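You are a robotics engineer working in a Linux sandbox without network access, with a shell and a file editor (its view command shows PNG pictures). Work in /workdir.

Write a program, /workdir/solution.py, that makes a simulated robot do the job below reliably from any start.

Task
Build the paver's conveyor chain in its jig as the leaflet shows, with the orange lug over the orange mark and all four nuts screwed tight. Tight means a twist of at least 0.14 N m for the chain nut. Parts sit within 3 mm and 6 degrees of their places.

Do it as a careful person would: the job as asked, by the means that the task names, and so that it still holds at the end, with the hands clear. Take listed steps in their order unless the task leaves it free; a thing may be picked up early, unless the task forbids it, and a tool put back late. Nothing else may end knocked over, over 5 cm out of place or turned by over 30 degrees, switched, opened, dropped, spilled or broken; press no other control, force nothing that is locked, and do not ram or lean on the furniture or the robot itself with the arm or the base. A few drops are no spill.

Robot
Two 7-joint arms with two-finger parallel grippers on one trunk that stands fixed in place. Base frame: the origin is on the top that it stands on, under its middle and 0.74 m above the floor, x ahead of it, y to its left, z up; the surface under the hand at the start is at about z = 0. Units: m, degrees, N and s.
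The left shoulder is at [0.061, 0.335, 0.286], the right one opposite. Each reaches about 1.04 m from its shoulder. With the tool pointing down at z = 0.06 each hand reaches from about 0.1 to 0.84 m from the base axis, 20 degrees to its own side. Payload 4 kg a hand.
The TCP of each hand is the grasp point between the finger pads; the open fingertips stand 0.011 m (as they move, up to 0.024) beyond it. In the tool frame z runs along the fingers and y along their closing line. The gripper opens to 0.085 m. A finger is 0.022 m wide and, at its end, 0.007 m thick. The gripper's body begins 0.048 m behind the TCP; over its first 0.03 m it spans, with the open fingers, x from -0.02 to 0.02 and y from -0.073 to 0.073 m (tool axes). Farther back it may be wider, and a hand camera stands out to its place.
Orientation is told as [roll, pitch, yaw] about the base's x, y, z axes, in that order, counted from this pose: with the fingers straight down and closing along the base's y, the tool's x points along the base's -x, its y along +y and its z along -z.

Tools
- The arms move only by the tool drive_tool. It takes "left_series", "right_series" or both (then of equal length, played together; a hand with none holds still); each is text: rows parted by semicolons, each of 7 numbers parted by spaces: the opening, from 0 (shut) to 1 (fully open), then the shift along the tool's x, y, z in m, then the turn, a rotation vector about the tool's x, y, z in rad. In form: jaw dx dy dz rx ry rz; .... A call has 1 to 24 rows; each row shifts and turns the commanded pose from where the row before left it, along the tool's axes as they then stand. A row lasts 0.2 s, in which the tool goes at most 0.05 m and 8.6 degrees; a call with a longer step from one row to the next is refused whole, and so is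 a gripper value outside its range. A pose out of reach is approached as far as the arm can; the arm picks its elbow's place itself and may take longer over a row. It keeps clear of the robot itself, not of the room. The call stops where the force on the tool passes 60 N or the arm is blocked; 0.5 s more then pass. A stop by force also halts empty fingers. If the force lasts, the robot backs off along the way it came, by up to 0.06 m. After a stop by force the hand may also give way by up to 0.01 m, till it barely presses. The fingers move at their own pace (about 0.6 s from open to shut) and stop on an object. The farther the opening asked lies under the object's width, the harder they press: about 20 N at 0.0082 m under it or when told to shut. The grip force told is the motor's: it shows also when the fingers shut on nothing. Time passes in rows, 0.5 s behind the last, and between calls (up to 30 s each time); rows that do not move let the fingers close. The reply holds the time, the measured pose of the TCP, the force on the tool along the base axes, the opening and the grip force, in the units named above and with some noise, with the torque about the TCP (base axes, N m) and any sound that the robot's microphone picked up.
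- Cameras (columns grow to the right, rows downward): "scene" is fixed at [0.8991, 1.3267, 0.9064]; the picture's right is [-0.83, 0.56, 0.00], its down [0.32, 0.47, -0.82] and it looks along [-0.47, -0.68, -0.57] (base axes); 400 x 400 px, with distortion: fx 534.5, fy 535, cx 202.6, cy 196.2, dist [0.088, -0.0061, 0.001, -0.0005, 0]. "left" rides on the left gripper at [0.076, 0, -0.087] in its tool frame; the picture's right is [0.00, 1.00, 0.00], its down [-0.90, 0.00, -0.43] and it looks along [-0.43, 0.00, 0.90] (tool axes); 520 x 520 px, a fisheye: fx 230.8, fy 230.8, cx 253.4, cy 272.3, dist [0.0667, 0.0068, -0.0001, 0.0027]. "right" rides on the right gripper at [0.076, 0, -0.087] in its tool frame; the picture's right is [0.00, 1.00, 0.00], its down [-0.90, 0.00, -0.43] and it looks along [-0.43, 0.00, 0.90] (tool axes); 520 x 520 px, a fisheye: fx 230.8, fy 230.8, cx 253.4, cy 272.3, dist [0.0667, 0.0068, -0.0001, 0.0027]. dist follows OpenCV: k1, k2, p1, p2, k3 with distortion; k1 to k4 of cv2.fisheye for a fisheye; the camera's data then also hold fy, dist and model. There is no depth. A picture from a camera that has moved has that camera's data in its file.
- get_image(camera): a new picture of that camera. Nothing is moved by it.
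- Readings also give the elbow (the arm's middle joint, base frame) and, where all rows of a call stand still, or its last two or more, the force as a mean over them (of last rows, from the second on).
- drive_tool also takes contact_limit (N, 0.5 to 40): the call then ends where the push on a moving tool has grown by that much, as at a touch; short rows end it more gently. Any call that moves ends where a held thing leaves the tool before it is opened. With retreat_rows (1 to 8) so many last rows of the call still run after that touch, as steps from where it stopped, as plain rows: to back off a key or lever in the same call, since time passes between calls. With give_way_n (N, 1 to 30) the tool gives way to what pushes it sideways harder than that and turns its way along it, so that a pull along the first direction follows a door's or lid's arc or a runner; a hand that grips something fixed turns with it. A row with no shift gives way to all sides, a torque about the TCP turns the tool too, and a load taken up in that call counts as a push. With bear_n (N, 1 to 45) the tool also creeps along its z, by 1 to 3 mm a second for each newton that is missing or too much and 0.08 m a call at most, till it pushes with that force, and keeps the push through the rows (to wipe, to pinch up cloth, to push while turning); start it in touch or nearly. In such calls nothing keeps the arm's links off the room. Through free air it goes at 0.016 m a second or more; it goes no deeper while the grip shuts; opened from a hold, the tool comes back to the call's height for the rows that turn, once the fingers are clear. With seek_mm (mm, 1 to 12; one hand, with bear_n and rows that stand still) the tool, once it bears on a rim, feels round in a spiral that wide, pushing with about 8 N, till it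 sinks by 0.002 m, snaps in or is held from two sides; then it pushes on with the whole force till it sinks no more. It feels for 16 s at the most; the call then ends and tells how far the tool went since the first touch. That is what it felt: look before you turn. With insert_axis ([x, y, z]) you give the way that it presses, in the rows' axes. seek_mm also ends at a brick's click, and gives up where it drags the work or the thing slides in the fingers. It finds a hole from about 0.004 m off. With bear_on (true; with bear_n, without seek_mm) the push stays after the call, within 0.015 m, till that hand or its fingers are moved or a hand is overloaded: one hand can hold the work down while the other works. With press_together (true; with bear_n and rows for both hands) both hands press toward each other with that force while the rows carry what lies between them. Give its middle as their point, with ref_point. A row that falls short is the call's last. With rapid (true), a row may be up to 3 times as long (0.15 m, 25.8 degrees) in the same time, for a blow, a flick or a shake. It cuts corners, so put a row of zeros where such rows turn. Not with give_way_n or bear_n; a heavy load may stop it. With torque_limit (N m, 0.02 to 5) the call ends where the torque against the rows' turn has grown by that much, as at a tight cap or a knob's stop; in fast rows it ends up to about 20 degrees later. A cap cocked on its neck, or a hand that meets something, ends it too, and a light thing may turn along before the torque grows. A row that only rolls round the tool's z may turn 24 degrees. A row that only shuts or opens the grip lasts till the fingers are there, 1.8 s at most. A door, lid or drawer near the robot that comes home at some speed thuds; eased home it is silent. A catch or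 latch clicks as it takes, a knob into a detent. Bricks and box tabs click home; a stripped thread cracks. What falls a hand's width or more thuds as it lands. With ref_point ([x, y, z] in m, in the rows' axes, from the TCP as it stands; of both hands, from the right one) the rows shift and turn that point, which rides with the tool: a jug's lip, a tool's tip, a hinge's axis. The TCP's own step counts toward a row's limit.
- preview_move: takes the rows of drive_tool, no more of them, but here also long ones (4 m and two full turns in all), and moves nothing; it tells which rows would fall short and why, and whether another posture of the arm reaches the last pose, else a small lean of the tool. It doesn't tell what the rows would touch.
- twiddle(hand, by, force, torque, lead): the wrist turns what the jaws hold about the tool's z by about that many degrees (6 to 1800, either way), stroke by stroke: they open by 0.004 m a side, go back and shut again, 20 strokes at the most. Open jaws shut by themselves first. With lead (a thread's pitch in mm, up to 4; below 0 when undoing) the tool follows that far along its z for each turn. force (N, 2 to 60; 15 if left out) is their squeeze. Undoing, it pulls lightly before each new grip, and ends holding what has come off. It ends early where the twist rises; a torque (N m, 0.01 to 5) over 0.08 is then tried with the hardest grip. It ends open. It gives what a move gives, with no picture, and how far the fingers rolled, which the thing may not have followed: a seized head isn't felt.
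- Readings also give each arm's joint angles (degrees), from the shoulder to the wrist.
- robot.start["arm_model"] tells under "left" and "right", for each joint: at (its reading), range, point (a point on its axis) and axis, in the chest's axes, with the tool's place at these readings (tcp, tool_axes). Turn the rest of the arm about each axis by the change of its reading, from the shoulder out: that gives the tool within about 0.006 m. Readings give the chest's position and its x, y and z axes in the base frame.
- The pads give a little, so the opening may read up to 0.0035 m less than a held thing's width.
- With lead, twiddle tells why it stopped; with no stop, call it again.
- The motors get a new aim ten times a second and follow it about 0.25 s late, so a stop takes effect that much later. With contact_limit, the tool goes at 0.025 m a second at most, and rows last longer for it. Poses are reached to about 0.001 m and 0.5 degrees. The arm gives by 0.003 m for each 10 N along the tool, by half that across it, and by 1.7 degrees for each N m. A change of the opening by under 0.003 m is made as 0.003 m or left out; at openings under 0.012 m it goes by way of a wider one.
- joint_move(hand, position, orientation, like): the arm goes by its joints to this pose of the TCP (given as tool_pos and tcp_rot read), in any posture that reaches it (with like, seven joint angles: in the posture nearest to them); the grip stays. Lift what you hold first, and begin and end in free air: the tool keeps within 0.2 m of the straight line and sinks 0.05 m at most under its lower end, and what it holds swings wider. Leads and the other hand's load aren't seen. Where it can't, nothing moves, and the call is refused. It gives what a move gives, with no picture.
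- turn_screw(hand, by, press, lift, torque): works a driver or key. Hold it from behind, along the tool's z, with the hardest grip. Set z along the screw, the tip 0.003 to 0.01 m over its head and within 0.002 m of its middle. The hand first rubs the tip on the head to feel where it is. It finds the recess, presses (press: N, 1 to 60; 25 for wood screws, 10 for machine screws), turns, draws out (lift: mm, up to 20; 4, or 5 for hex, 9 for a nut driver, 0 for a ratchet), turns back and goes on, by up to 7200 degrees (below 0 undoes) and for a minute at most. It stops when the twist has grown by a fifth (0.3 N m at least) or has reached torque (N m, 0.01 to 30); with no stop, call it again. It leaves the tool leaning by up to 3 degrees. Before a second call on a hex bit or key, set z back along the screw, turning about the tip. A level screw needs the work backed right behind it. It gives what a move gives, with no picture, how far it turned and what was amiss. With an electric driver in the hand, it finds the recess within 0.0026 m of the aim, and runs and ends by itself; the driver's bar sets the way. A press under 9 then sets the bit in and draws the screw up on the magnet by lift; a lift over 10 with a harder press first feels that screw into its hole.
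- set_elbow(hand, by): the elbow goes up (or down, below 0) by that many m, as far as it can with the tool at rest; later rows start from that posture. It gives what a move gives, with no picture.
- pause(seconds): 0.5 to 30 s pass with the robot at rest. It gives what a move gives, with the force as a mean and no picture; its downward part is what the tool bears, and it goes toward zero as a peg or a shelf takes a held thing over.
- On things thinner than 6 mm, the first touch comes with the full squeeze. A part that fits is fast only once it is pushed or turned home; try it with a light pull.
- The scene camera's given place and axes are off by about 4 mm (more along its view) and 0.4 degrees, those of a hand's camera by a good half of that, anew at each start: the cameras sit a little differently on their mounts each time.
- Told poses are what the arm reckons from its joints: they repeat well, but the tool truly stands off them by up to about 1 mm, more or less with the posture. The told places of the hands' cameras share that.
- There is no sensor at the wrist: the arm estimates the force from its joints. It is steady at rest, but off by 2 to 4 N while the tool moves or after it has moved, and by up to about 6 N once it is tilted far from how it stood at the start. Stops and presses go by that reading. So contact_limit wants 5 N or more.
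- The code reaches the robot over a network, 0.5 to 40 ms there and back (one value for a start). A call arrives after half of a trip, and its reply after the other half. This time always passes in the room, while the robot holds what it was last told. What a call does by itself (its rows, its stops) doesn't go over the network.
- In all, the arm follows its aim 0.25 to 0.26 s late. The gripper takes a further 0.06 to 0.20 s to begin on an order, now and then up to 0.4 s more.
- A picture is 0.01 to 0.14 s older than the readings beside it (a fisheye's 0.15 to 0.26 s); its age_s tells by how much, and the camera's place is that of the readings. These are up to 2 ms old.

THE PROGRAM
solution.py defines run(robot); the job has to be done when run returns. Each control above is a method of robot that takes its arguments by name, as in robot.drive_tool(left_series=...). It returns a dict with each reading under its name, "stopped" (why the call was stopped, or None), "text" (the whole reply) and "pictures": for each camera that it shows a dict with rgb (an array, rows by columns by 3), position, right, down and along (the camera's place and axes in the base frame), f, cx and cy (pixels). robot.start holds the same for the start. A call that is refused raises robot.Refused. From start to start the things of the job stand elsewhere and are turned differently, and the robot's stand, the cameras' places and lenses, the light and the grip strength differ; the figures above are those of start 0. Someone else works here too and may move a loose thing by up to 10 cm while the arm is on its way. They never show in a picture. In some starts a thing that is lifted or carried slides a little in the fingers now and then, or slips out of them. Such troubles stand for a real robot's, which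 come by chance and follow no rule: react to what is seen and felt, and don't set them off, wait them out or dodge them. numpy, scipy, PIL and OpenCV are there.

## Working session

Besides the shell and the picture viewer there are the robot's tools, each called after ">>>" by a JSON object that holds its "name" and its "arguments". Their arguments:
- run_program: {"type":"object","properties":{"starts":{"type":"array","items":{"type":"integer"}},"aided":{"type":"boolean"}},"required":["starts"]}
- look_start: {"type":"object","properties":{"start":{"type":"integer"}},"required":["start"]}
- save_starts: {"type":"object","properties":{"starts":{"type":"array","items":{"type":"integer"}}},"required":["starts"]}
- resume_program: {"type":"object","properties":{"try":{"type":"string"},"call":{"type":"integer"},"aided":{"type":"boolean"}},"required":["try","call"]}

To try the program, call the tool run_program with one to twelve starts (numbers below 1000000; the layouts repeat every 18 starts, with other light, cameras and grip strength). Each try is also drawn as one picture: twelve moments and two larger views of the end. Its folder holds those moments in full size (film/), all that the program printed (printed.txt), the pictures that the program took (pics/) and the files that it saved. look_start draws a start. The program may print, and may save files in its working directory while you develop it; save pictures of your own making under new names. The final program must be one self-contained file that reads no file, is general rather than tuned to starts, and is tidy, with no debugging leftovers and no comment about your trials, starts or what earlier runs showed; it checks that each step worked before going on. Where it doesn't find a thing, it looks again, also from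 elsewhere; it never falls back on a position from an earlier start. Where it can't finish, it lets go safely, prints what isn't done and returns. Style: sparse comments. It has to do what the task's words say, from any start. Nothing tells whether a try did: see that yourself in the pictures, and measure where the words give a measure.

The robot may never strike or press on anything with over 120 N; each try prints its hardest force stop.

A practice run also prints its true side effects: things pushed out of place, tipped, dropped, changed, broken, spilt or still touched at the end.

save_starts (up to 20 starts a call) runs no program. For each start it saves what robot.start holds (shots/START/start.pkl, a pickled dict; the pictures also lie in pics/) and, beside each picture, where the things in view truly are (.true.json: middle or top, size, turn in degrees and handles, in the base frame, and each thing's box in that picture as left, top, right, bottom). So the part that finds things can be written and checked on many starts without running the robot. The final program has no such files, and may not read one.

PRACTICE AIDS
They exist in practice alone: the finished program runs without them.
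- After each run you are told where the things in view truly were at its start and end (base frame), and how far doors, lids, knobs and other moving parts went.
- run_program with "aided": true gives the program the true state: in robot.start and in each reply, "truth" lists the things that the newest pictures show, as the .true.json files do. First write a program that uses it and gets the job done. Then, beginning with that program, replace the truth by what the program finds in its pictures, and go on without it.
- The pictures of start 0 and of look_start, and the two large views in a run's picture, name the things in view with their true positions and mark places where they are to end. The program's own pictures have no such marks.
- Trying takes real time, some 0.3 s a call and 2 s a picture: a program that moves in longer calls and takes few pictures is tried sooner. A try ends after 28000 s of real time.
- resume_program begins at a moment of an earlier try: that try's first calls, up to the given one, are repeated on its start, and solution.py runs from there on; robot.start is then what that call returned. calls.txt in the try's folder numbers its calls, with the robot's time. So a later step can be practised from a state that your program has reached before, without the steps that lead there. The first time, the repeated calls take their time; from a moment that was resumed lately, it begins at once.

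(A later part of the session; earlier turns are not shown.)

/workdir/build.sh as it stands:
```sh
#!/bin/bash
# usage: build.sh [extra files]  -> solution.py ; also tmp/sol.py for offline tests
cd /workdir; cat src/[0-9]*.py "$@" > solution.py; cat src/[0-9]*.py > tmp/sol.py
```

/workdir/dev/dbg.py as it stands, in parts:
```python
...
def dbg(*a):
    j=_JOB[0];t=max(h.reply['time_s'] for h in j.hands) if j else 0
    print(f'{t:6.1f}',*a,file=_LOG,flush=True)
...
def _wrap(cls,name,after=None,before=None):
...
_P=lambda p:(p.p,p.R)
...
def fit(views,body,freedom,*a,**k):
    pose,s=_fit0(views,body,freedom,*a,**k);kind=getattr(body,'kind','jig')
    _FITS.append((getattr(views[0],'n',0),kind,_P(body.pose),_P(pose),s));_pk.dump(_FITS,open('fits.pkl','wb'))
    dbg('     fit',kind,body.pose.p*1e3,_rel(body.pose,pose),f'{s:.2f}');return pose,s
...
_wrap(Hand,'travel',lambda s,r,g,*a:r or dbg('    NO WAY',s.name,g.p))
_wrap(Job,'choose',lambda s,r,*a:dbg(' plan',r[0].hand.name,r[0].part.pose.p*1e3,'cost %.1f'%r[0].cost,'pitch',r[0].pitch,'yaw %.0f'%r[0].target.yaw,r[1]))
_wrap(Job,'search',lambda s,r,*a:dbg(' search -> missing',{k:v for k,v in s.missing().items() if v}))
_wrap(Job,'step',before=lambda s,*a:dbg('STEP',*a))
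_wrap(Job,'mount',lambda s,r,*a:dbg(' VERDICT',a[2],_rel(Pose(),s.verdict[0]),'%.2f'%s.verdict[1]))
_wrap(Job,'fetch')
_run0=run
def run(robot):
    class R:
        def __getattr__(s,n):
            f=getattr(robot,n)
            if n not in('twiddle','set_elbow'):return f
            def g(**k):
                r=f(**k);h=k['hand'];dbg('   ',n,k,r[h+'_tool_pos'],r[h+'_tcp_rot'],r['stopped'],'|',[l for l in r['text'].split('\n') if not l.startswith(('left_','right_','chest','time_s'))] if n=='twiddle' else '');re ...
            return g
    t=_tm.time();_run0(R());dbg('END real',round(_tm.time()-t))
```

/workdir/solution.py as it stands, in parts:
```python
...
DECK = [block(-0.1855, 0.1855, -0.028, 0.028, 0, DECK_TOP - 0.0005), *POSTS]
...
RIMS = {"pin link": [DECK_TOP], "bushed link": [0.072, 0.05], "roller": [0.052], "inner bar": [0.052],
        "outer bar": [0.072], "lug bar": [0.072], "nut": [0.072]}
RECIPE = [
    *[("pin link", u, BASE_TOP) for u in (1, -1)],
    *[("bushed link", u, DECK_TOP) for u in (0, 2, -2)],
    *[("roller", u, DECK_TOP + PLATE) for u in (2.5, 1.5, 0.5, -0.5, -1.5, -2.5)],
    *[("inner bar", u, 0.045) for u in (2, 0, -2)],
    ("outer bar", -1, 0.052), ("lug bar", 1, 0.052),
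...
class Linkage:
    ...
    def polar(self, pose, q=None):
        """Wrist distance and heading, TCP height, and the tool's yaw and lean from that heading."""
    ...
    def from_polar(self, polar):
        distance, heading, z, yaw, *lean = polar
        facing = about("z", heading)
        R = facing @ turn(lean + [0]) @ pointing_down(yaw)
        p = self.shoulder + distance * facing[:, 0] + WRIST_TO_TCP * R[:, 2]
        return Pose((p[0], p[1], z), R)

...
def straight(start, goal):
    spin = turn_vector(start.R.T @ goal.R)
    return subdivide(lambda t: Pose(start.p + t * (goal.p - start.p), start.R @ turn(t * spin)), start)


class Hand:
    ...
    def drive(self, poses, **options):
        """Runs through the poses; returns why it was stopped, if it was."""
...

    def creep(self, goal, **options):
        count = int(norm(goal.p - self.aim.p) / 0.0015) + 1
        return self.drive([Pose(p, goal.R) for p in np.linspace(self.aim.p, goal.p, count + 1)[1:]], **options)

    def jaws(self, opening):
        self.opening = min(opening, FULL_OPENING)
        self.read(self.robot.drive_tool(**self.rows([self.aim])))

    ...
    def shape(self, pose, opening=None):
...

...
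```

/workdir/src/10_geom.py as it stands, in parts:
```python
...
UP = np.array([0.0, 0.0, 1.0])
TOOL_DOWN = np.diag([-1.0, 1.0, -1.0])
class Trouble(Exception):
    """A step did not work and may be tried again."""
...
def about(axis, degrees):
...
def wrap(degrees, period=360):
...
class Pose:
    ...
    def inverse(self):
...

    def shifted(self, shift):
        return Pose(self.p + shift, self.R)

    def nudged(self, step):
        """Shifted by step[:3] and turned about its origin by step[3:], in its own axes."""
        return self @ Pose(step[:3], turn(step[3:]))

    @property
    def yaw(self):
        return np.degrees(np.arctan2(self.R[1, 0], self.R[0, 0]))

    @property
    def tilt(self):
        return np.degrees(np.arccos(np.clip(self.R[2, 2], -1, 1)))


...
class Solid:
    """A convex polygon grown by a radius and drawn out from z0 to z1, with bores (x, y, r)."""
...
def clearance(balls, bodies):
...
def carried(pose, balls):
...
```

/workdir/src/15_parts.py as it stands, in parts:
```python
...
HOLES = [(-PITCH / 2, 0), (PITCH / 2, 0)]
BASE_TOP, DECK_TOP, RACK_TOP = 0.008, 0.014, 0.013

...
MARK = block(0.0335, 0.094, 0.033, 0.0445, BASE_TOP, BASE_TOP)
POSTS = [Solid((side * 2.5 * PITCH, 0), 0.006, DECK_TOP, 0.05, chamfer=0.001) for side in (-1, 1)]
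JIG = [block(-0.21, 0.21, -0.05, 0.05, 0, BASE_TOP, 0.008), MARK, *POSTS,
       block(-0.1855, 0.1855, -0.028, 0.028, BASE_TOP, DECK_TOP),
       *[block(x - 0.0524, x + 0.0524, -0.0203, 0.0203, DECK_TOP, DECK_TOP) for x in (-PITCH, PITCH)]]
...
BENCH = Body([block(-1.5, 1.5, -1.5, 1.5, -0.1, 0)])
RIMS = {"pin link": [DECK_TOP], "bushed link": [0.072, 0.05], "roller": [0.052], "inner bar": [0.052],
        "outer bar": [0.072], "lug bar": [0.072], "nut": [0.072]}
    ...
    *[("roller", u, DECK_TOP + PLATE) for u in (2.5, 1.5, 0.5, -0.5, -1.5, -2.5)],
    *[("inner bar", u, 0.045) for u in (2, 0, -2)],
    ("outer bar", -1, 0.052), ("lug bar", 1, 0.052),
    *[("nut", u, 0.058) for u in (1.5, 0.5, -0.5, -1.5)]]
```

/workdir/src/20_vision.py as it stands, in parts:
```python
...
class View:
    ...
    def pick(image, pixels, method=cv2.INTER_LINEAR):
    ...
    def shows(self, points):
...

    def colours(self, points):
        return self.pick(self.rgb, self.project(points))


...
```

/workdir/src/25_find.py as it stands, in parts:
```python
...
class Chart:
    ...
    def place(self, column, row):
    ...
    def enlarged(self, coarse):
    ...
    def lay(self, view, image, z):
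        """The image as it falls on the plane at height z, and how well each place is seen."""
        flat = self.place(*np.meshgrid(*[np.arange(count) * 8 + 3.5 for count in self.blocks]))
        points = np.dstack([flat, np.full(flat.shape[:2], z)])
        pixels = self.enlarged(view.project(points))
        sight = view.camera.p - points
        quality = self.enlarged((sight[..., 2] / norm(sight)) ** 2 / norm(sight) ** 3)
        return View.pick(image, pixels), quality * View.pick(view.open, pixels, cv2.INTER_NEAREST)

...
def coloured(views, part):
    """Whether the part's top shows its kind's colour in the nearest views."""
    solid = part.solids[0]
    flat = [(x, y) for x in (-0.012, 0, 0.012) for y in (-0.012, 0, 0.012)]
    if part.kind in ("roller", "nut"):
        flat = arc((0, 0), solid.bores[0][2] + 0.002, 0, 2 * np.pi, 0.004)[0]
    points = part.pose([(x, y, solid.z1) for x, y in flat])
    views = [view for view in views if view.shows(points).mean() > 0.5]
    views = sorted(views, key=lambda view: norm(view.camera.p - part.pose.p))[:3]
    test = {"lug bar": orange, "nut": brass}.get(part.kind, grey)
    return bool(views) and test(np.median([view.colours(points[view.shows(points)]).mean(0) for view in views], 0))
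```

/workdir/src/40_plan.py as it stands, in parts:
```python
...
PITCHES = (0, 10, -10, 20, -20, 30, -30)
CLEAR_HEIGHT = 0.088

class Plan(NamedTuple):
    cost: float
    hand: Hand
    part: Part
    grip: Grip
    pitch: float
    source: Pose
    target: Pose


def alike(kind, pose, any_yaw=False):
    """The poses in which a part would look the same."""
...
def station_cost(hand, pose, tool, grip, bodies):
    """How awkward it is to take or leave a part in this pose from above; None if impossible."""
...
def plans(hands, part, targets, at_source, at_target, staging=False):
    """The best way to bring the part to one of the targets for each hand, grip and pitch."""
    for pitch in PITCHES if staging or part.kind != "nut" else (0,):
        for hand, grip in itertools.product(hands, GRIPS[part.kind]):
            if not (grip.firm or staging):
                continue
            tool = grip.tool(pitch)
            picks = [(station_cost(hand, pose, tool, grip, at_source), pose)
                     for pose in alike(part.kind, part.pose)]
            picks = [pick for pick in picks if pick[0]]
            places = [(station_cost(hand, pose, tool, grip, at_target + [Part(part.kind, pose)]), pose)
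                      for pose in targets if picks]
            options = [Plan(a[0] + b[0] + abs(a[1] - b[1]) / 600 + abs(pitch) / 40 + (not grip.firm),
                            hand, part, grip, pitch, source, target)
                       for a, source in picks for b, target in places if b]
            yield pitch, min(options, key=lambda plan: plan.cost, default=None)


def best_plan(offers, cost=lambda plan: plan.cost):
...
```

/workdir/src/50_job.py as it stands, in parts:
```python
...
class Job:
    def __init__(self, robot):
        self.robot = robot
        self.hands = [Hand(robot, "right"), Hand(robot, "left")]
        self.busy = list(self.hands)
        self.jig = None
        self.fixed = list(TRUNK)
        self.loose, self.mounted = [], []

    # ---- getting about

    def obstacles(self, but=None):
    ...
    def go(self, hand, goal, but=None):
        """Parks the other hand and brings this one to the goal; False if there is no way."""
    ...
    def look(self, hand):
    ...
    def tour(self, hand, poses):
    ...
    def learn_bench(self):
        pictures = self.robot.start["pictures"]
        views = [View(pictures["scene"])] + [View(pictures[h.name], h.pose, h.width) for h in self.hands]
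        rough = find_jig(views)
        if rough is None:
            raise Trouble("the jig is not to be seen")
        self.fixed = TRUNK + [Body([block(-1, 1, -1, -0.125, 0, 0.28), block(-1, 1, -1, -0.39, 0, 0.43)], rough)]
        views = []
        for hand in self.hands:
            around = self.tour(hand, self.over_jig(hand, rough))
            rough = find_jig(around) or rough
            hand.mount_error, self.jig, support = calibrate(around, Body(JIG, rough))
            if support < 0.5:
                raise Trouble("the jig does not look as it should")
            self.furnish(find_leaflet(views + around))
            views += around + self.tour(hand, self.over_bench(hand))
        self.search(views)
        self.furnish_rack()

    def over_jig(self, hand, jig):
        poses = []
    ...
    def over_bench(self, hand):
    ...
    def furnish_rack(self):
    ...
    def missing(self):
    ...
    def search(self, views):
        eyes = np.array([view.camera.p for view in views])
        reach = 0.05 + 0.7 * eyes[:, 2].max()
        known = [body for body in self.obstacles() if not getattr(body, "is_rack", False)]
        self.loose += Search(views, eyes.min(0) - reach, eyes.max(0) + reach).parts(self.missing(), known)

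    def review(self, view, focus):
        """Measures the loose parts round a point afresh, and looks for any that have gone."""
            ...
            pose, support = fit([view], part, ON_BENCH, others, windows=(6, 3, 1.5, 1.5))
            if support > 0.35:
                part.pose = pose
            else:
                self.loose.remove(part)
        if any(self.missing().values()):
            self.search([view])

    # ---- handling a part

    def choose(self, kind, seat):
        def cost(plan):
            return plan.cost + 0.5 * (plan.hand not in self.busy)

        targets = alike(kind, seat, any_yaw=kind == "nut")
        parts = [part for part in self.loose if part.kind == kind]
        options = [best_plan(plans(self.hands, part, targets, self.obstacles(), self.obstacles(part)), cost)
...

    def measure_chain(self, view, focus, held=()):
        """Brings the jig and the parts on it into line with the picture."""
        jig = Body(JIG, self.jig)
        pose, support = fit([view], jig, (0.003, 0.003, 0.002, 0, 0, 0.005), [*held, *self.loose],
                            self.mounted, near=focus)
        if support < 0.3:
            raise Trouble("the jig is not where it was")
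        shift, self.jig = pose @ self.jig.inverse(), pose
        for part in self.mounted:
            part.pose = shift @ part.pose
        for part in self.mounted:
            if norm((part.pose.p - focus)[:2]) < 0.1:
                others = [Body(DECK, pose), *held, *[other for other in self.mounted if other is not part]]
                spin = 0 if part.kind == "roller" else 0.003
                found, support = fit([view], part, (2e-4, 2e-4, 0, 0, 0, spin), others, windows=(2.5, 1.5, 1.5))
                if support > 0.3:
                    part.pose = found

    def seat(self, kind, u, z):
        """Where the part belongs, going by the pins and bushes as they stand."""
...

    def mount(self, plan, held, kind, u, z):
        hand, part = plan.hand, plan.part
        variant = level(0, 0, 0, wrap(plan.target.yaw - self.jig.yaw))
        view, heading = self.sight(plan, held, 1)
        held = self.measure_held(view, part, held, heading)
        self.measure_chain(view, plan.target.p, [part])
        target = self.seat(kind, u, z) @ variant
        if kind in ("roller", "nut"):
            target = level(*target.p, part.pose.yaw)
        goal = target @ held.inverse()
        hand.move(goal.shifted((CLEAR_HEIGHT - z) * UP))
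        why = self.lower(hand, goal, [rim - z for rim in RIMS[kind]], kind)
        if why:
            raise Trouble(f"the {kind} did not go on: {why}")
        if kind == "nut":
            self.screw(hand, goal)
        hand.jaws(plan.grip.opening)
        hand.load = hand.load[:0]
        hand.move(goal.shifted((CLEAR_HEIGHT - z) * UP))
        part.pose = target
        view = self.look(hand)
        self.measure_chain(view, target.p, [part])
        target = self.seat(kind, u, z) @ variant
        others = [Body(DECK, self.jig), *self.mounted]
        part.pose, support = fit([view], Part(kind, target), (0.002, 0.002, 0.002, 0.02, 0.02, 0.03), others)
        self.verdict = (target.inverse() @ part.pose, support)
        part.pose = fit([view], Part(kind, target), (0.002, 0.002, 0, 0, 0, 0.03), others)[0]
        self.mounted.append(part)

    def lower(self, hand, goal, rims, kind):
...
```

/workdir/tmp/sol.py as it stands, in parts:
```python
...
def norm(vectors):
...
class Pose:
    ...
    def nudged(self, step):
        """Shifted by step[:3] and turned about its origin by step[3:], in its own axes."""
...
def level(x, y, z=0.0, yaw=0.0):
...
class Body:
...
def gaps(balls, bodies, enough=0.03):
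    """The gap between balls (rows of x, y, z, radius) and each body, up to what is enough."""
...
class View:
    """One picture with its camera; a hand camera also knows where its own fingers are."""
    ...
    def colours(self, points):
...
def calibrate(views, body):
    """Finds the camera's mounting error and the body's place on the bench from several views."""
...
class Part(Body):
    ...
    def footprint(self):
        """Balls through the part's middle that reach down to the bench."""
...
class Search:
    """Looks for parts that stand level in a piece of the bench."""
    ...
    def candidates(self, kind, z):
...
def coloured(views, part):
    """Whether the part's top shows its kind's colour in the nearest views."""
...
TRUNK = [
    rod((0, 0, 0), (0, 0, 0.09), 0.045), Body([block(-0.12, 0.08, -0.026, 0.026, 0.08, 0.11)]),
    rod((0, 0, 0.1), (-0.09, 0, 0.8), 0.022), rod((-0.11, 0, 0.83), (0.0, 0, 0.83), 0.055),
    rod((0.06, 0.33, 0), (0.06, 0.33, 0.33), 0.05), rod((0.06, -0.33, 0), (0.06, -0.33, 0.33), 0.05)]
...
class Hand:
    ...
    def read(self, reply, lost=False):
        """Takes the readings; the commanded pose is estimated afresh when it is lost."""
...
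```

```bash
cd /workdir && grep -n "VERDICT\|plan" runs/009_start1/dbg.txt | tail -16 | cut -c1-150; tail -22 runs/009_start1/dbg.txt | cut -c1-170; echo; grep -A32 "STEP bushed link -2" runs/009_start4/dbg.txt | cut -c1-170; cat runs/009_start4/printed.txt | tail -3
```

```text
94: 156.9  VERDICT pin link [ 0.08 -0.01 -0.24] [ 0.55  0.14 -0.01] 0.80
96: 156.9  plan left [327.16 425.42  -0.  ] cost 0.9 pitch 0 yaw 45 True
130: 187.9  VERDICT bushed link [-0.57 -0.2   0.99] [-0.36  1.67  0.11] 0.87
132: 187.9  plan left [398.23 516.35  -0.  ] cost 0.9 pitch 0 yaw -135 True
161: 218.8  VERDICT bushed link [ 1.    0.34 -0.31] [-0.31 -1.03  0.19] 0.89
163: 218.8  plan left [667.04 506.45   0.  ] cost 0.9 pitch 0 yaw 45 True
192: 248.4  VERDICT bushed link [ 0.99  0.04 -0.71] [ 0.06 -0.48 -0.04] 0.89
194: 248.4  plan left [ 234.69 -104.56    0.  ] cost 0.6 pitch 0 yaw -135 True
224: 281.6  VERDICT roller [ 0.54 -0.29 -0.94] [-0.65 -0.17  0.02] 0.81
226: 281.6  plan left [290.19  20.44   0.  ] cost 0.6 pitch 0 yaw 45 True
259: 318.6  VERDICT roller [-0.1   0.58 -0.02] [-0.32 -0.89 -0.01] 0.91
261: 318.6  plan left [ 152.69 -130.81    0.  ] cost 0.6 pitch 0 yaw 45 True
296: 352.0  VERDICT roller [ 0.17 -0.08 -1.32] [-0.11 -0.24 -0.01] 0.89
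298: 352.0  plan left [139.69  65.44   0.  ] cost 0.6 pitch 0 yaw -135 True
336: 384.1  VERDICT roller [ 0.05 -0.38 -1.22] [ 0.28 -0.29  0.01] 0.86
338: 384.1  plan left [ 280.95 -195.8    -0.  ] cost 0.6 pitch 0 yaw 45 True
 384.1      fit bushed link [349.09 215.68  14.3 ] [-0.02  0.07 -0.  ] [-0.    0.   -0.07] 0.79
 384.1      fit bushed link [258.7  125.94  14.3 ] [-0.03 -0.01 -0.  ] [ 0.   -0.    0.04] 0.96
 384.1      fit roller [371.37 238.18  20.3 ] [-0.07 -0.03 -0.  ] [ 0. -0.  0.] 0.77
 384.1      fit roller [326.45 193.03  20.3 ] [ 0.05 -0.38 -1.22] [ 0.28 -0.29  0.01] 0.86
 384.1      fit roller [326.45 193.03  20.3 ] [-0.09 -0.5  -0.  ] [ 0. -0.  0.] 0.83
 384.1  VERDICT roller [ 0.05 -0.38 -1.22] [ 0.28 -0.29  0.01] 0.86
 384.1 STEP roller -1.5 0.02
 384.1  plan left [ 280.95 -195.8    -0.  ] cost 0.6 pitch 0 yaw 45 True
 393.7   look 47 left [ 280.4 -195.4  116.3] w 46.0
 393.7      fit roller [ 280.95 -195.8    -0.  ] [ 1.93  1.01 -0.  ] [ 0.    0.   -0.02] 0.64
 393.7  search -> missing {'lug bar': 1}
 395.0     drive 1 z 116.4 miss [-0.67  0.89  0.37] [-0.19 -0.06  0.18] F [ 0.1 -1.   0.1] w 46.0 
 398.9     drive 2 z 32.4 miss [-0.07  0.29 -0.33] [-0.19 -0.06  0.18] F [0.3 0.4 1. ] w 46.0 
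 400.0     drive 3 z 28.4 miss [-0.27  0.49 -0.23] [-0.19 -0.06  0.18] F [-0.2  0.3  1.6] w 46.0 
 401.6     jaws 0 w 31.6 42.6 F [-0.1  0.1  1.7]
 402.4     drive 1 z 38.4 miss [-0.07  0.49  0.07] [-0.19 -0.06  0.18] F [ 0.   0.  -0.6] w 31.6 
 403.3     drive 2 z 116.4 miss [-0.07  0.69  0.57] [ 0.   -0.    0.18] F [ 0.6 -0.7 -1.4] w 31.6 
 404.5     drive 11 z 116.5 miss [  35.44 -269.8     1.  ] [ -0.16  -0.12 -19.59] F [-0.4 -0.1 -0.8] w 0.0 stopped in row 4 (left hand): the held thing left the tool; the
 404.5   TROUBLE in travel : the left arm was stopped on its way: stopped in row 4 (left hand): the held thing left the tool; the commanded pose is now the measured one
 404.5   TROUBLE in mount : the left arm was stopped on its way: stopped in row 4 (left hand): the held thing left the tool; the commanded pose is now the measured one
 404.5   TROUBLE in step : the left arm was stopped on its way: stopped in row 4 (left hand): the held thing left the tool; the commanded pose is now the measured one
 404.5 END real 497

 220.4 STEP bushed link -2 0.014
 220.4  plan left [262.47 417.29  -0.  ] cost 1.2 pitch -20 yaw 45 True
 224.4   look 31 left [263.6 416.6 115.4] w 49.6
 224.4      fit bushed link [262.47 417.29  -0.  ] [-0.45  1.56 -0.  ] [ 0.   -0.   -0.08] 0.70
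 224.4      fit nut [298.9  471.33  -0.  ] [-0.58 -2.69 -0.  ] [ 0.    0.   -0.51] 0.61
 224.4  search -> missing {'lug bar': 1}
 225.6     drive 1 z 114.9 miss [0.43 0.12 0.43] [0.01 0.14 0.13] F [ 1.4 -1.6 -2.7] w 49.6 
 229.5     drive 2 z 30.9 miss [-0.37  0.22  0.33] [-0.06  0.2   0.17] F [-0.6 -0.2  1.1] w 49.6 
 230.6     drive 3 z 26.9 miss [0.43 0.02 0.03] [-0.06  0.2   0.17] F [ 0.5 -0.8  1.5] w 49.6 
 231.7     jaws 0 w 0.0 19.1 F [ 0.4 -1.   1.4]
 232.8     jaws 0.05 w 50.4 0.2 F [ 0.4 -0.8  1.3]
 233.7     drive 2 z 114.9 miss [ 0.43 -0.28  0.53] [-0.14 -0.14  0.1 ] F [ 0.  -0.6  0.3] w 50.4 
 233.7   TROUBLE in fetch : taking the bushed link failed: the grip has the wrong width
 233.7  plan left [261.68 415.88  -0.  ] cost 1.2 pitch -20 yaw 45 True
 234.6     drive 1 z 114.9 miss [ 0.43 -0.18  0.03] [-0.06  0.2   0.17] F [-0.8 -0.7  0.4] w 50.4 
 235.3   look 32 left [262.7 415.  114.9] w 50.4
 235.3      fit bushed link [261.68 415.88  -0.  ] [-3.18 -0.56 -0.  ] [-0.   -0.    0.32] 0.02
 235.3      fit nut [299.08 468.59  -0.  ] [ 0.01 -0.24 -0.  ] [ 0.    0.   -1.79] 0.63
 235.3  search -> missing {'bushed link': 1, 'lug bar': 1}
 235.3   TROUBLE in fetch : the bushed link has moved
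 235.3   TROUBLE in choose : no bushed link is to be seen
 235.3   TROUBLE in choose : no bushed link is to be seen
 235.3   TROUBLE in choose : no bushed link is to be seen
 235.3   TROUBLE in step : the bushed link could not be fitted
 235.3 END real 282
trouble: no bushed link is to be seen
trouble: no bushed link is to be seen
not done: the bushed link could not be fitted
```

View /workdir/runs/009_start1/film.png

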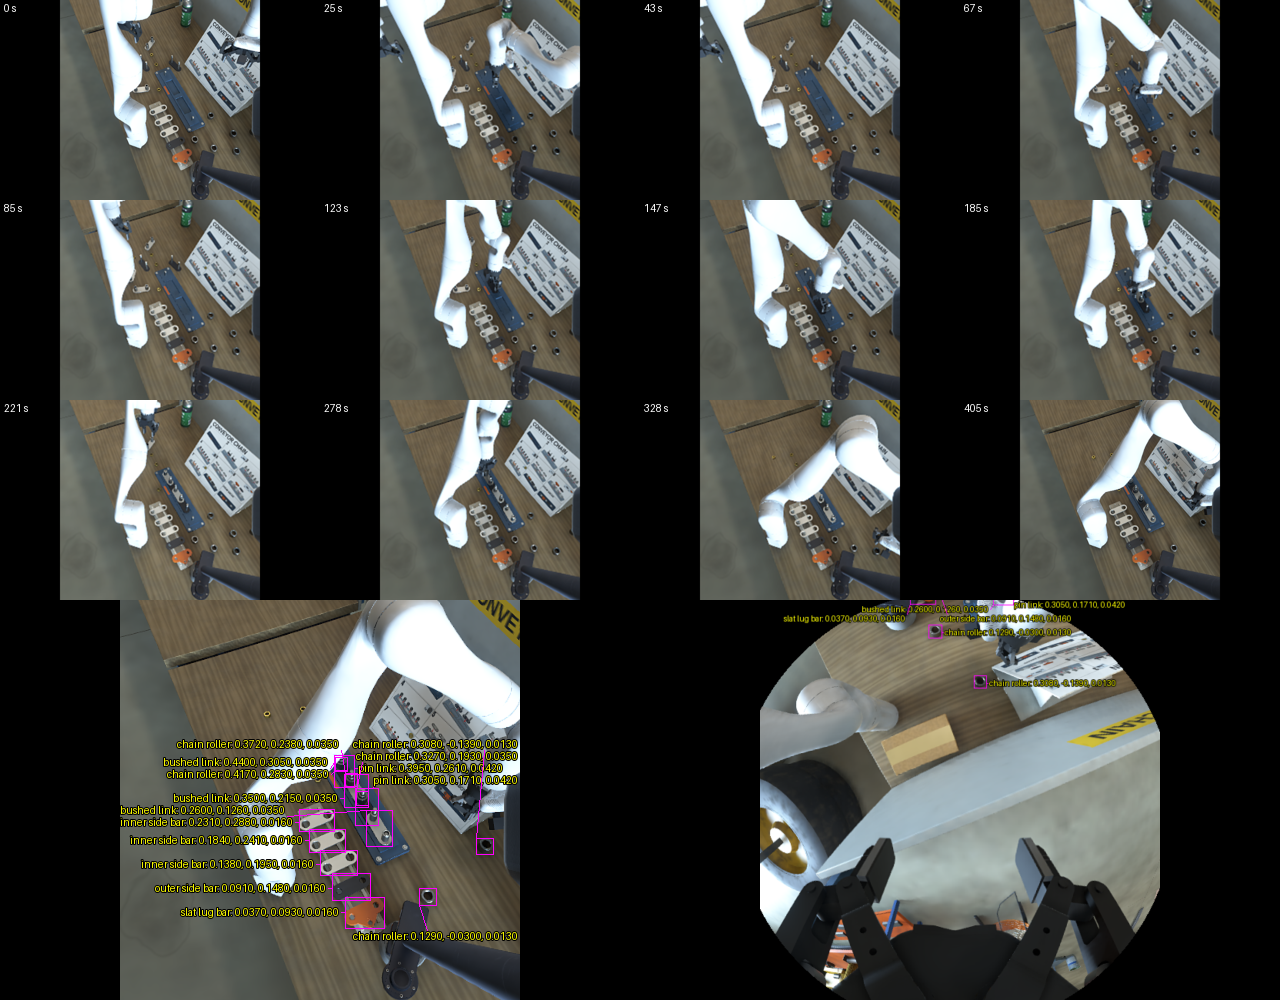

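```bash
cd /workdir && python - <<'E'
s=open('src/15_parts.py').read()
s=s.replace("0.008, 0.014, 0.013","0.01, 0.016, 0.013").replace("DECK_TOP, 0.05, chamfer","DECK_TOP, 0.052, chamfer")
s=s.replace('''[0.072, 0.05], "roller": [0.052], "inner bar": [0.052]''','''[0.074, 0.052], "roller": [0.054], "inner bar": [0.054]''').replace("[0.072]","[0.074]")
s=s.replace("u, 0.045)","u, 0.047)").replace("-1, 0.052)","-1, 0.054)").replace(", 1, 0.052)",", 1, 0.054)").replace("u, 0.058)","u, 0.06)")
open('src/15_parts.py','w').write(s)
E
sed -i 's/^CLEAR_HEIGHT = 0.088/CLEAR_HEIGHT = 0.09/' src/40_plan.py
./build.sh; cat >> tmp/util.py <<'E'
def load(run,n):
    d=pickle.load(open(f'/workdir/runs/{run}/v{n:03d}.pkl','rb'));pic=dict(d['pic']);pic['rgb']=cv2.imdecode(pic['rgb'],1)
    v=View(pic,Pose(*d['tool']),d['opening'],d['mount']);v.raw=pic['rgb'];v.d=d;v.n=n;v.hand=d['hand']
    v.jig=d['jig'] and Pose(*d['jig']);v.loose=[Part(k,Pose(p,R)) for k,p,R in d['loose']];v.mounted=[Part(k,Pose(p,R)) for k,p,R in d['mounted']]
    return v
def fits(run,n):
    return [(k,Pose(*a),Pose(*b),s) for m,k,a,b,s in pickle.load(open(f'/workdir/runs/{run}/fits.pkl','rb')) if m==n]
E
cd tmp; cat > t7.py <<'E'
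from util import *
run='009_start1'
V=[load(run,n) for n in range(1,19)]
for a,b in((0,7),(7,18)):
    m,J,s=calibrate(V[a:a+4],Body(JIG,level(.35,.216,0,45)));print(m*1e3,J.p*1e3,J.yaw,s)
    for v in V[a:b]:v.camera=v.told.nudged(m)
eyes=np.array([v.camera.p for v in V]);reach=.05+.7*eyes[:,2].max();print(eyes.min(0)-reach,eyes.max(0)+reach)
S=Search(V,eyes.min(0)-reach,eyes.max(0)+reach)
for c in sorted(S.candidates('lug bar',RACK_TOP),key=lambda c:-c.score)[:3]:
    print(c.score,c.pose.p,c.pose.yaw,coloured(V,c),gaps(c.footprint(),TRUNK),[ (v.n,v.colours(c.pose([(0,0,.006)]))[0]) for v in sorted(V,key=lambda v:norm(v.camera.p-c.pose.p))[:5]])
E
python t7.py
```

```text
[ 0.98 -0.55  4.42  1.07 -3.69  1.89] [350.14 216.1    0.  ] 44.96032925508945 0.8591521978378296
[-0.02  2.17 -1.46 -3.36  2.14  1.69] [349.08 215.54   0.  ] 44.92770365428266 0.8588604927062988
[-0.19 -0.43 -0.06] [0.93 0.89 0.58]
0.7449448313151488 [0.04 0.1  0.01] 135.7081688194767 False [0.03 0.03 0.03 0.03 0.03 0.03] [(1, array([0., 0., 0.], dtype=float32)), (11, array([0., 0., 0.], dtype=float32)), (13, array([1.64, 0.87, 0.45], dtype=float32)), (2, array([2.24, 2.08, 2.23], dtype=float32)), (8, array([2.37, 2.05, 2.16], dtype=float32))]
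0.40414172766963874 [0.09 0.15 0.01] -44.291831180523324 False [0.03 0.03 0.03 0.03 0.03 0.03] [(1, array([0.54, 0.62, 0.72], dtype=float32)), (11, array([0.51, 0.54, 0.63], dtype=float32)), (2, array([0.97, 1.19, 1.44], dtype=float32)), (8, array([1.01, 1.19, 1.39], dtype=float32)), (13, array([0.47, 0.5 , 0.56], dtype=float32))]
0.3318577300461202 [0.03 0.09 0.01] -76.85408440973836 True [0.01 0.03 0.03 0.03 0.03 0.03] [(1, array([0., 0., 0.], dtype=float32)), (11, array([0., 0., 0.], dtype=float32)), (13, array([1.66, 0.9 , 0.47], dtype=float32)), (5, array([1.62, 0.91, 0.48], dtype=float32)), (2, array([2.3 , 2.25, 2.41], dtype=float32))]
```

```bash
cd /workdir && python - <<'E'
s=open('src/25_find.py').read()
i=s.index("    views = sorted(views, key=lambda view: norm(view.camera.p - part.pose.p))[:3]")
s=s[:i]+'''    views = sorted(views, key=lambda view: -view.quality(part.pose.p))[:3]
    test = {"lug bar": orange, "nut": brass}.get(part.kind, grey)
    return any(test(view.colours(points[view.shows(points)]).mean(0)) for view in views)
'''
s=s.replace('''        sight = view.camera.p - points
        quality = self.enlarged((sight[..., 2] / norm(sight)) ** 2 / norm(sight) ** 3)
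        return View.pick(image, pixels), quality * View.pick(view.open, pixels, cv2.INTER_NEAREST)''','''        quality = self.enlarged(view.quality(points)) * View.pick(view.open, pixels, cv2.INTER_NEAREST)
        return View.pick(image, pixels), quality''')
open('src/25_find.py','w').write(s)
s=open('src/20_vision.py').read()
s=s.replace('''    def colours(self''','''    def quality(self, points):
        """Greater for points that are seen from near by and from above."""
        sight = self.camera.p - points
        return sight[..., 2] ** 2 / norm(sight) ** 5

    def colours(self''')
open('src/20_vision.py','w').write(s)
s=open('src/30_arm.py').read()
i=s.index('    def creep(');j=s.index('    def jaws(')
s=s[:i]+'''    def lower(self, goal, rims=(), limit=12):
        """Goes over the goal and down to it by feel, slowly at the end and at the rims' heights above it."""
        top = max(self.aim.p[2] - goal.p[2], 0)
        poses = straight(self.aim, goal.shifted(top * UP))
        if len(poses) > 1 or norm(poses[0].p - self.aim.p) > 0.01:
            why, poses = self.drive(poses), []
            if why:
                return why
        while top > 0:
            ahead = max([rim for rim in rims if rim - 0.004 < top] + [0])
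            top = max(top - np.clip(top - ahead - 0.003, 0.0017, 0.04), 0)
            poses.append(goal.shifted(top * UP))
        return self.drive(poses, contact_limit=limit)

    def rise(self, z):
        """Goes straight up until the TCP is at least that high."""
        if z > self.aim.p[2]:
            return self.drive(straight(self.aim, Pose((*self.aim.p[:2], z), self.aim.R)))
        return None

'''+s[j:]
open('src/30_arm.py','w').write(s)

s=open('src/50_job.py').read()
i=s.index('    # ---- handling a part')
s=s[:i]+'''    def hunt(self, point):
        """Looks for missing parts round a point, then over the whole bench."""
        hand = self.busy[0] if self.busy else self.hands[1]
        distance, heading, *_ = hand.linkage.polar(Pose(point, TOOL_DOWN))
        near = [hand.linkage.from_polar(np.array([np.clip(distance, 0.27, 0.62), heading, 0.17, yaw, 0, 0]))
                for yaw in (70, 180, 290)]
        if hand.linkage.polar(hand.aim)[3] > 180:
            near.reverse()
        views = []
        for pose in near:
            if any(self.missing().values()):
                views += self.tour(hand, [pose])
                self.search(views)
        for hand in self.hands[::-1]:
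            if any(self.missing().values()):
                self.search(self.tour(hand, self.over_bench(hand)))

    # ---- taking a part

    def choose(self, kind, seat):
        """The best plan for a part of this kind: to its seat if possible, else to a better spot."""
        def cost(plan):
            return plan.cost + 0.5 * (plan.hand not in self.busy)

        targets = alike(kind, seat, any_yaw=kind == "nut")
        parts = [part for part in self.loose if part.kind == kind]
        options = [best_plan(plans(self.hands, part, targets, self.obstacles(), self.obstacles(part)), cost)
                   for part in parts]
        if any(options):
            return min(filter(None, options), key=cost)
        for part in parts:
            for spot in self.free_spots(part.pose.p):
                plan = best_plan(plans(self.hands, part, alike(kind, spot, any_yaw=True), self.obstacles(),
                                       self.obstacles(part), staging=True), cost)
                if plan is None:
                    continue
                moved, others = Part(kind, plan.target), self.obstacles(part)
                if best_plan(plans(self.hands, moved, targets, others + [moved], others)):
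                    return plan
        raise Trouble(f"no {kind} is within reach" if parts else f"no {kind} is to be seen")

    def free_spots(self, near):
        spots = [self.jig @ level(u, v) for u in np.arange(-0.3, 0.31, 0.05) for v in np.arange(-0.15, 0.16, 0.05)]
        free = [level(*spot.p[:2]) for spot in spots
                if clearance(np.array([[*spot.p[:2], 0.01, 0.07]]), self.obstacles()) > 0]
        return sorted(free, key=lambda spot: norm(spot.p - near))[::2][:6]

    def fetch(self, plan):
        hand, part, grip = plan.hand, plan.part, plan.grip
        tool, variant = grip.tool(plan.pitch), part.pose.inverse() @ plan.source
        above = (plan.source @ tool).shifted((CLEAR_HEIGHT - part.pose.p[2]) * UP)
        hand.opening, self.last_seen = grip.opening, part.pose.p
        if not self.go(hand, above):
            raise Trouble(f"there is no way to the {part.kind}")
        self.review(self.look(hand), part.pose.p)
        source = part.pose @ variant
        if part not in self.loose or norm(source.p - plan.source.p) > 0.008:
            raise Trouble(f"the {part.kind} has moved")
        if not station_cost(hand, source, tool, grip, self.obstacles()):
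            raise Trouble(f"something is in the way of the {part.kind}")
        self.loose.remove(part)
        self.attempt(hand.lower(source @ tool, limit=10), f"reaching for the {part.kind}")
        hand.jaws(0)
        self.plan, self.held = plan, hand.pose.inverse() @ source
        self.held.p[1] = tool.inverse().p[1]
        hand.load = carried(self.held, part.balls())
        self.check_grip()
        lifted = hand.aim.shifted(0.01 * UP)
        self.attempt(hand.drive([lifted] + straight(lifted, above)), f"lifting the {part.kind}")

    @staticmethod
    def attempt(why, what):
        if why:
            raise Trouble(f"{what} was stopped: {why}")

    def holding(self):
        plan = self.plan
        return plan is not None and plan.hand.opening == 0 and abs(plan.hand.width - plan.grip.width) < 0.004

    def check_grip(self):
        if not self.holding():
            raise Trouble(f"the {self.plan.part.kind} is not in the fingers")

    def release(self):
        hand, self.plan, grip = self.plan.hand, None, self.plan.grip
        hand.jaws(grip.opening)
        hand.load = hand.load[:0]
        self.clear(hand)

    def clear(self, hand):
        """Raises the hand, with its load, over the tops of the parts."""
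        balls = hand.shape(hand.aim)
        hand.rise(hand.aim.p[2] + CLEAR_HEIGHT - (balls[:, 2] - balls[:, 3]).min())

    def put_down(self):
        plan, hand = self.plan, self.plan.hand
        goal = plan.target @ self.held.inverse()
        if not self.go(hand, goal.shifted(CLEAR_HEIGHT * UP)):
            raise Trouble("there is no way to a free spot")
        self.look(hand)
        hand.lower(goal, limit=8)
        self.release()
        plan.part.pose = plan.target
        self.loose.append(plan.part)

    # ---- fitting a part

    def sight(self):
        """Carries the part to where the camera sees both it and its place."""
        hand, target = self.plan.hand, self.plan.target
        hover = target.shifted((CLEAR_HEIGHT - target.p[2]) * UP) @ self.held.inverse()
        for offset in ((0.045, 0.03), (0.045, -0.03), (0.02, 0.04), (0.02, -0.04), (0, 0.05), (0, -0.05), (0, 0)):
            if self.go(hand, hover.shifted(hover.heading @ (*offset, 0))):
                return self.look(hand)
        raise Trouble("there is no way to the jig")

    def measure_held(self, view):
        self.check_grip()
        part = self.plan.part
        part.pose = view.tool @ self.held
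        spin = 0 if part.kind == "roller" else 0.1 if part.kind in ("pin link", "nut") else 0.02
        part.pose, support = fit([view], part, (0.003, 0.001, 0.0005, 0.005, 0.02, spin), axes=view.tool.heading,
                                 windows=(8, 4, 2, 1.5, 1.5))
        if support < 0.3:
            raise Trouble(f"the {part.kind} is not seen in the fingers")
        self.held = view.tool.inverse() @ part.pose

'''+s[s.index('    def measure_chain'):s.index('    def mount(')]+'''    def mount(self, kind, u, z):
        plan, hand, part = self.plan, self.plan.hand, self.plan.part
        variant = level(0, 0, 0, wrap(plan.target.yaw - self.seat(kind, u, z).yaw))
        view = self.sight()
        self.measure_held(view)
        self.measure_chain(view, plan.target.p, [part])
        target = self.seat(kind, u, z) @ variant
        if kind in ("roller", "nut"):
            target = level(*target.p, part.pose.yaw)
        goal = target @ self.held.inverse()
        if kind == "nut":
            self.screw(hand, goal)
        else:
            self.attempt(hand.lower(goal, [rim - z for rim in RIMS[kind]]), f"fitting the {kind}")
        self.release()
        part.pose = target
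        view = self.look(hand)
        self.measure_chain(view, target.p, [part])
        target = level(*self.seat(kind, u, z).p, target.yaw)
        others = [Body(DECK, self.jig), *self.mounted]
        part.pose, support = fit([view], Part(kind, target), (0.002, 0.002, 0.002, 0.02, 0.02, 0.03), others)
        self.verdict = (target.inverse() @ part.pose, support)
        part.pose = fit([view], Part(kind, target), (0.002, 0.002, 0, 0, 0, 0.03), others)[0]
        self.mounted.append(part)

    def screw(self, hand, goal):
        hand.lower(goal.shifted(0.006 * UP), [0.008, 0.004], limit=6)
        self.look(hand)
        for _ in range(3):
            reply = self.robot.twiddle(hand=hand.name, by=1800, torque=0.25, lead=1.75)
            hand.read(reply, lost=True)
            self.look(hand)
            if reply["stopped"]:
                break

    # ---- the whole job

    def recover(self):
        """Gets the hands clear after trouble, and finds whatever is no longer accounted for."""
        for hand in self.busy:
            if self.plan is not None and hand is self.plan.hand:
                self.last_seen = hand.pose.p
                if not self.holding():
                    self.release()
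            self.clear(hand)
        if self.plan is None and any(self.missing().values()):
            self.hunt(self.last_seen)

    def step(self, kind, u, z):
        for _ in range(8):
            try:
                if self.plan is None:
                    self.fetch(self.choose(kind, self.seat(kind, u, z)))
                if not self.plan.staging:
                    return self.mount(kind, u, z)
                self.put_down()
            except Trouble as trouble:
                print(f"Trying again: {trouble}.")
                self.recover()
        raise Trouble(f"the {kind} could not be fitted")


def run(robot):
    job = Job(robot)
    try:
        job.learn_bench()
        for step in RECIPE:
            job.step(*step)
    except Trouble as trouble:
        print("not done:", trouble)
'''
s=s.replace('''        self.loose, self.mounted = [], []
''','''        self.loose, self.mounted = [], []
        self.plan = self.held = self.last_seen = None
''')
s=s.replace('''        eyes = np.array([view.camera.p for view in views])
''','''        if not views:
            return
        eyes = np.array([view.camera.p for view in views])
''')
s=s.replace("        self.furnish_rack()\n","        self.furnish_rack()\n        self.last_seen = self.jig.p\n")
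open('src/50_job.py','w').write(s)
s=open('src/40_plan.py').read()
s=s.replace("    target: Pose\n","    target: Pose\n    staging: bool\n").replace("pitch, source, target)","pitch, source, target, staging)")
open('src/40_plan.py','w').write(s)
s=open('src/10_geom.py').read()
s=s.replace('''    @property
    def tilt''','''    @property
    def heading(self):
        """Level axes whose y runs along this pose's y."""
        return about("z", np.degrees(np.arctan2(-self.R[0, 1], self.R[1, 1])))

    @property
    def tilt''')
open('src/10_geom.py','w').write(s)

s=open('dev/dbg.py').read()
s=s.replace("r[0].hand.name,r[0].part.pose.p*1e3,'cost %.1f'%r[0].cost,'pitch',r[0].pitch,'yaw %.0f'%r[0].target.yaw,r[1]","r.hand.name,r.part.pose.p*1e3,'cost %.1f'%r.cost,'pitch',r.pitch,'yaw %.0f'%r.target.yaw,('STAGING',r.target.p,r.grip) if r.staging else ''")
s=s.replace("dbg(' VERDICT',a[2],","dbg(' VERDICT',a[0],")
s=s.replace("_wrap(Job,'step',before=lambda s,*a:dbg('STEP',*a))\n","""_CALLS=[0];_STATES={}
def _dump(s,*a):
    i=RECIPE.index(a);dbg('STEP',i,*a,'call',_CALLS[0])
    B=lambda b:([(x.corners,x.radius,x.z0,x.z1,x.bores,x.chamfer) for x in b.solids],_P(b.pose))
    _STATES[i]=dict(call=_CALLS[0],step=i,jig=_P(s.jig),fixed=[B(b) for b in s.fixed[len(TRUNK):]],loose=[(p.kind,*_P(p.pose)) for p in s.loose],
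        mounted=[(p.kind,*_P(p.pose)) for p in s.mounted],busy=[h.name for h in s.busy],
        hands={h.name:(h.mount_error,_P(h.aim),h.opening) for h in s.hands},start={k:v for k,v in s.robot.start.items() if k in('arm_model','chest position','chest axes')})
    _pk.dump(_STATES,open('states.pkl','wb'))
_wrap(Job,'step',before=_dump)
_wrap(Job,'hunt',before=lambda s,p:dbg(' hunt',p))
_RESUME=None
""")
s=s[:s.index("_run0=run")]+'''_run0=run
def run(robot):
    class R:
        start=dict(robot.start);Refused=robot.Refused
        def __getattr__(s,n):
            f=getattr(robot,n)
            def g(**k):
                _CALLS[0]+=1;r=f(**k)
                if n=='twiddle':
                    h=k['hand'];dbg('   ',n,k,r[h+'_tool_pos'],r[h+'_tcp_rot'],r[h+'_grip_width'],r['stopped'],'|',[l for l in r['text'].split('\\n') if not l.startswith(('left_','right_','chest','time_s'))])
                return r
            return g
    if _RESUME:
        S=_pk.loads(_RESUME);R.start.update(S['start']);_CALLS[0]=S['call']
        def learn(s):
            s.jig=Pose(*S['jig']);s.fixed=TRUNK+[Body([Solid(*x) for x in b],Pose(*p)) for b,p in S['fixed']]
            s.loose=[Part(k,Pose(p,R_)) for k,p,R_ in S['loose']];s.mounted=[Part(k,Pose(p,R_)) for k,p,R_ in S['mounted']]
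            s.busy=[h for h in s.hands if h.name in S['busy']];s.last_seen=s.jig.p
            for h in s.hands:h.mount_error,a,h.opening=S['hands'][h.name];h.aim=Pose(*a);h.agreed=8
        Job.learn_bench=learn;_step=Job.step
        Job.step=lambda s,*a:_step(s,*a) if S['step']<=RECIPE.index(a)<S['until'] else None
    t=_tm.time();_run0(R());dbg('END real',round(_tm.time()-t))
'''
open('dev/dbg.py','w').write(s)
E
cat > resume.sh <<'E'
#!/bin/bash
# usage: resume.sh run step [until] [extra]
cd /workdir; python - "$@" <<'P'
import sys,pickle
S=pickle.load(open(f'runs/{sys.argv[1]}/states.pkl','rb'))[int(sys.argv[2])];S['until']=int(sys.argv[3]) if len(sys.argv)>3 else 99
open('tmp/resume.py','w').write(f'_RESUME={pickle.dumps(S)!r}\n');print('call',S['call'])
P
./build.sh dev/dbg.py tmp/resume.py $4
E
chmod +x resume.sh; ./build.sh dev/dbg.py && python -c "import ast;ast.parse(open('solution.py').read())"
```

```text
(no output)
```

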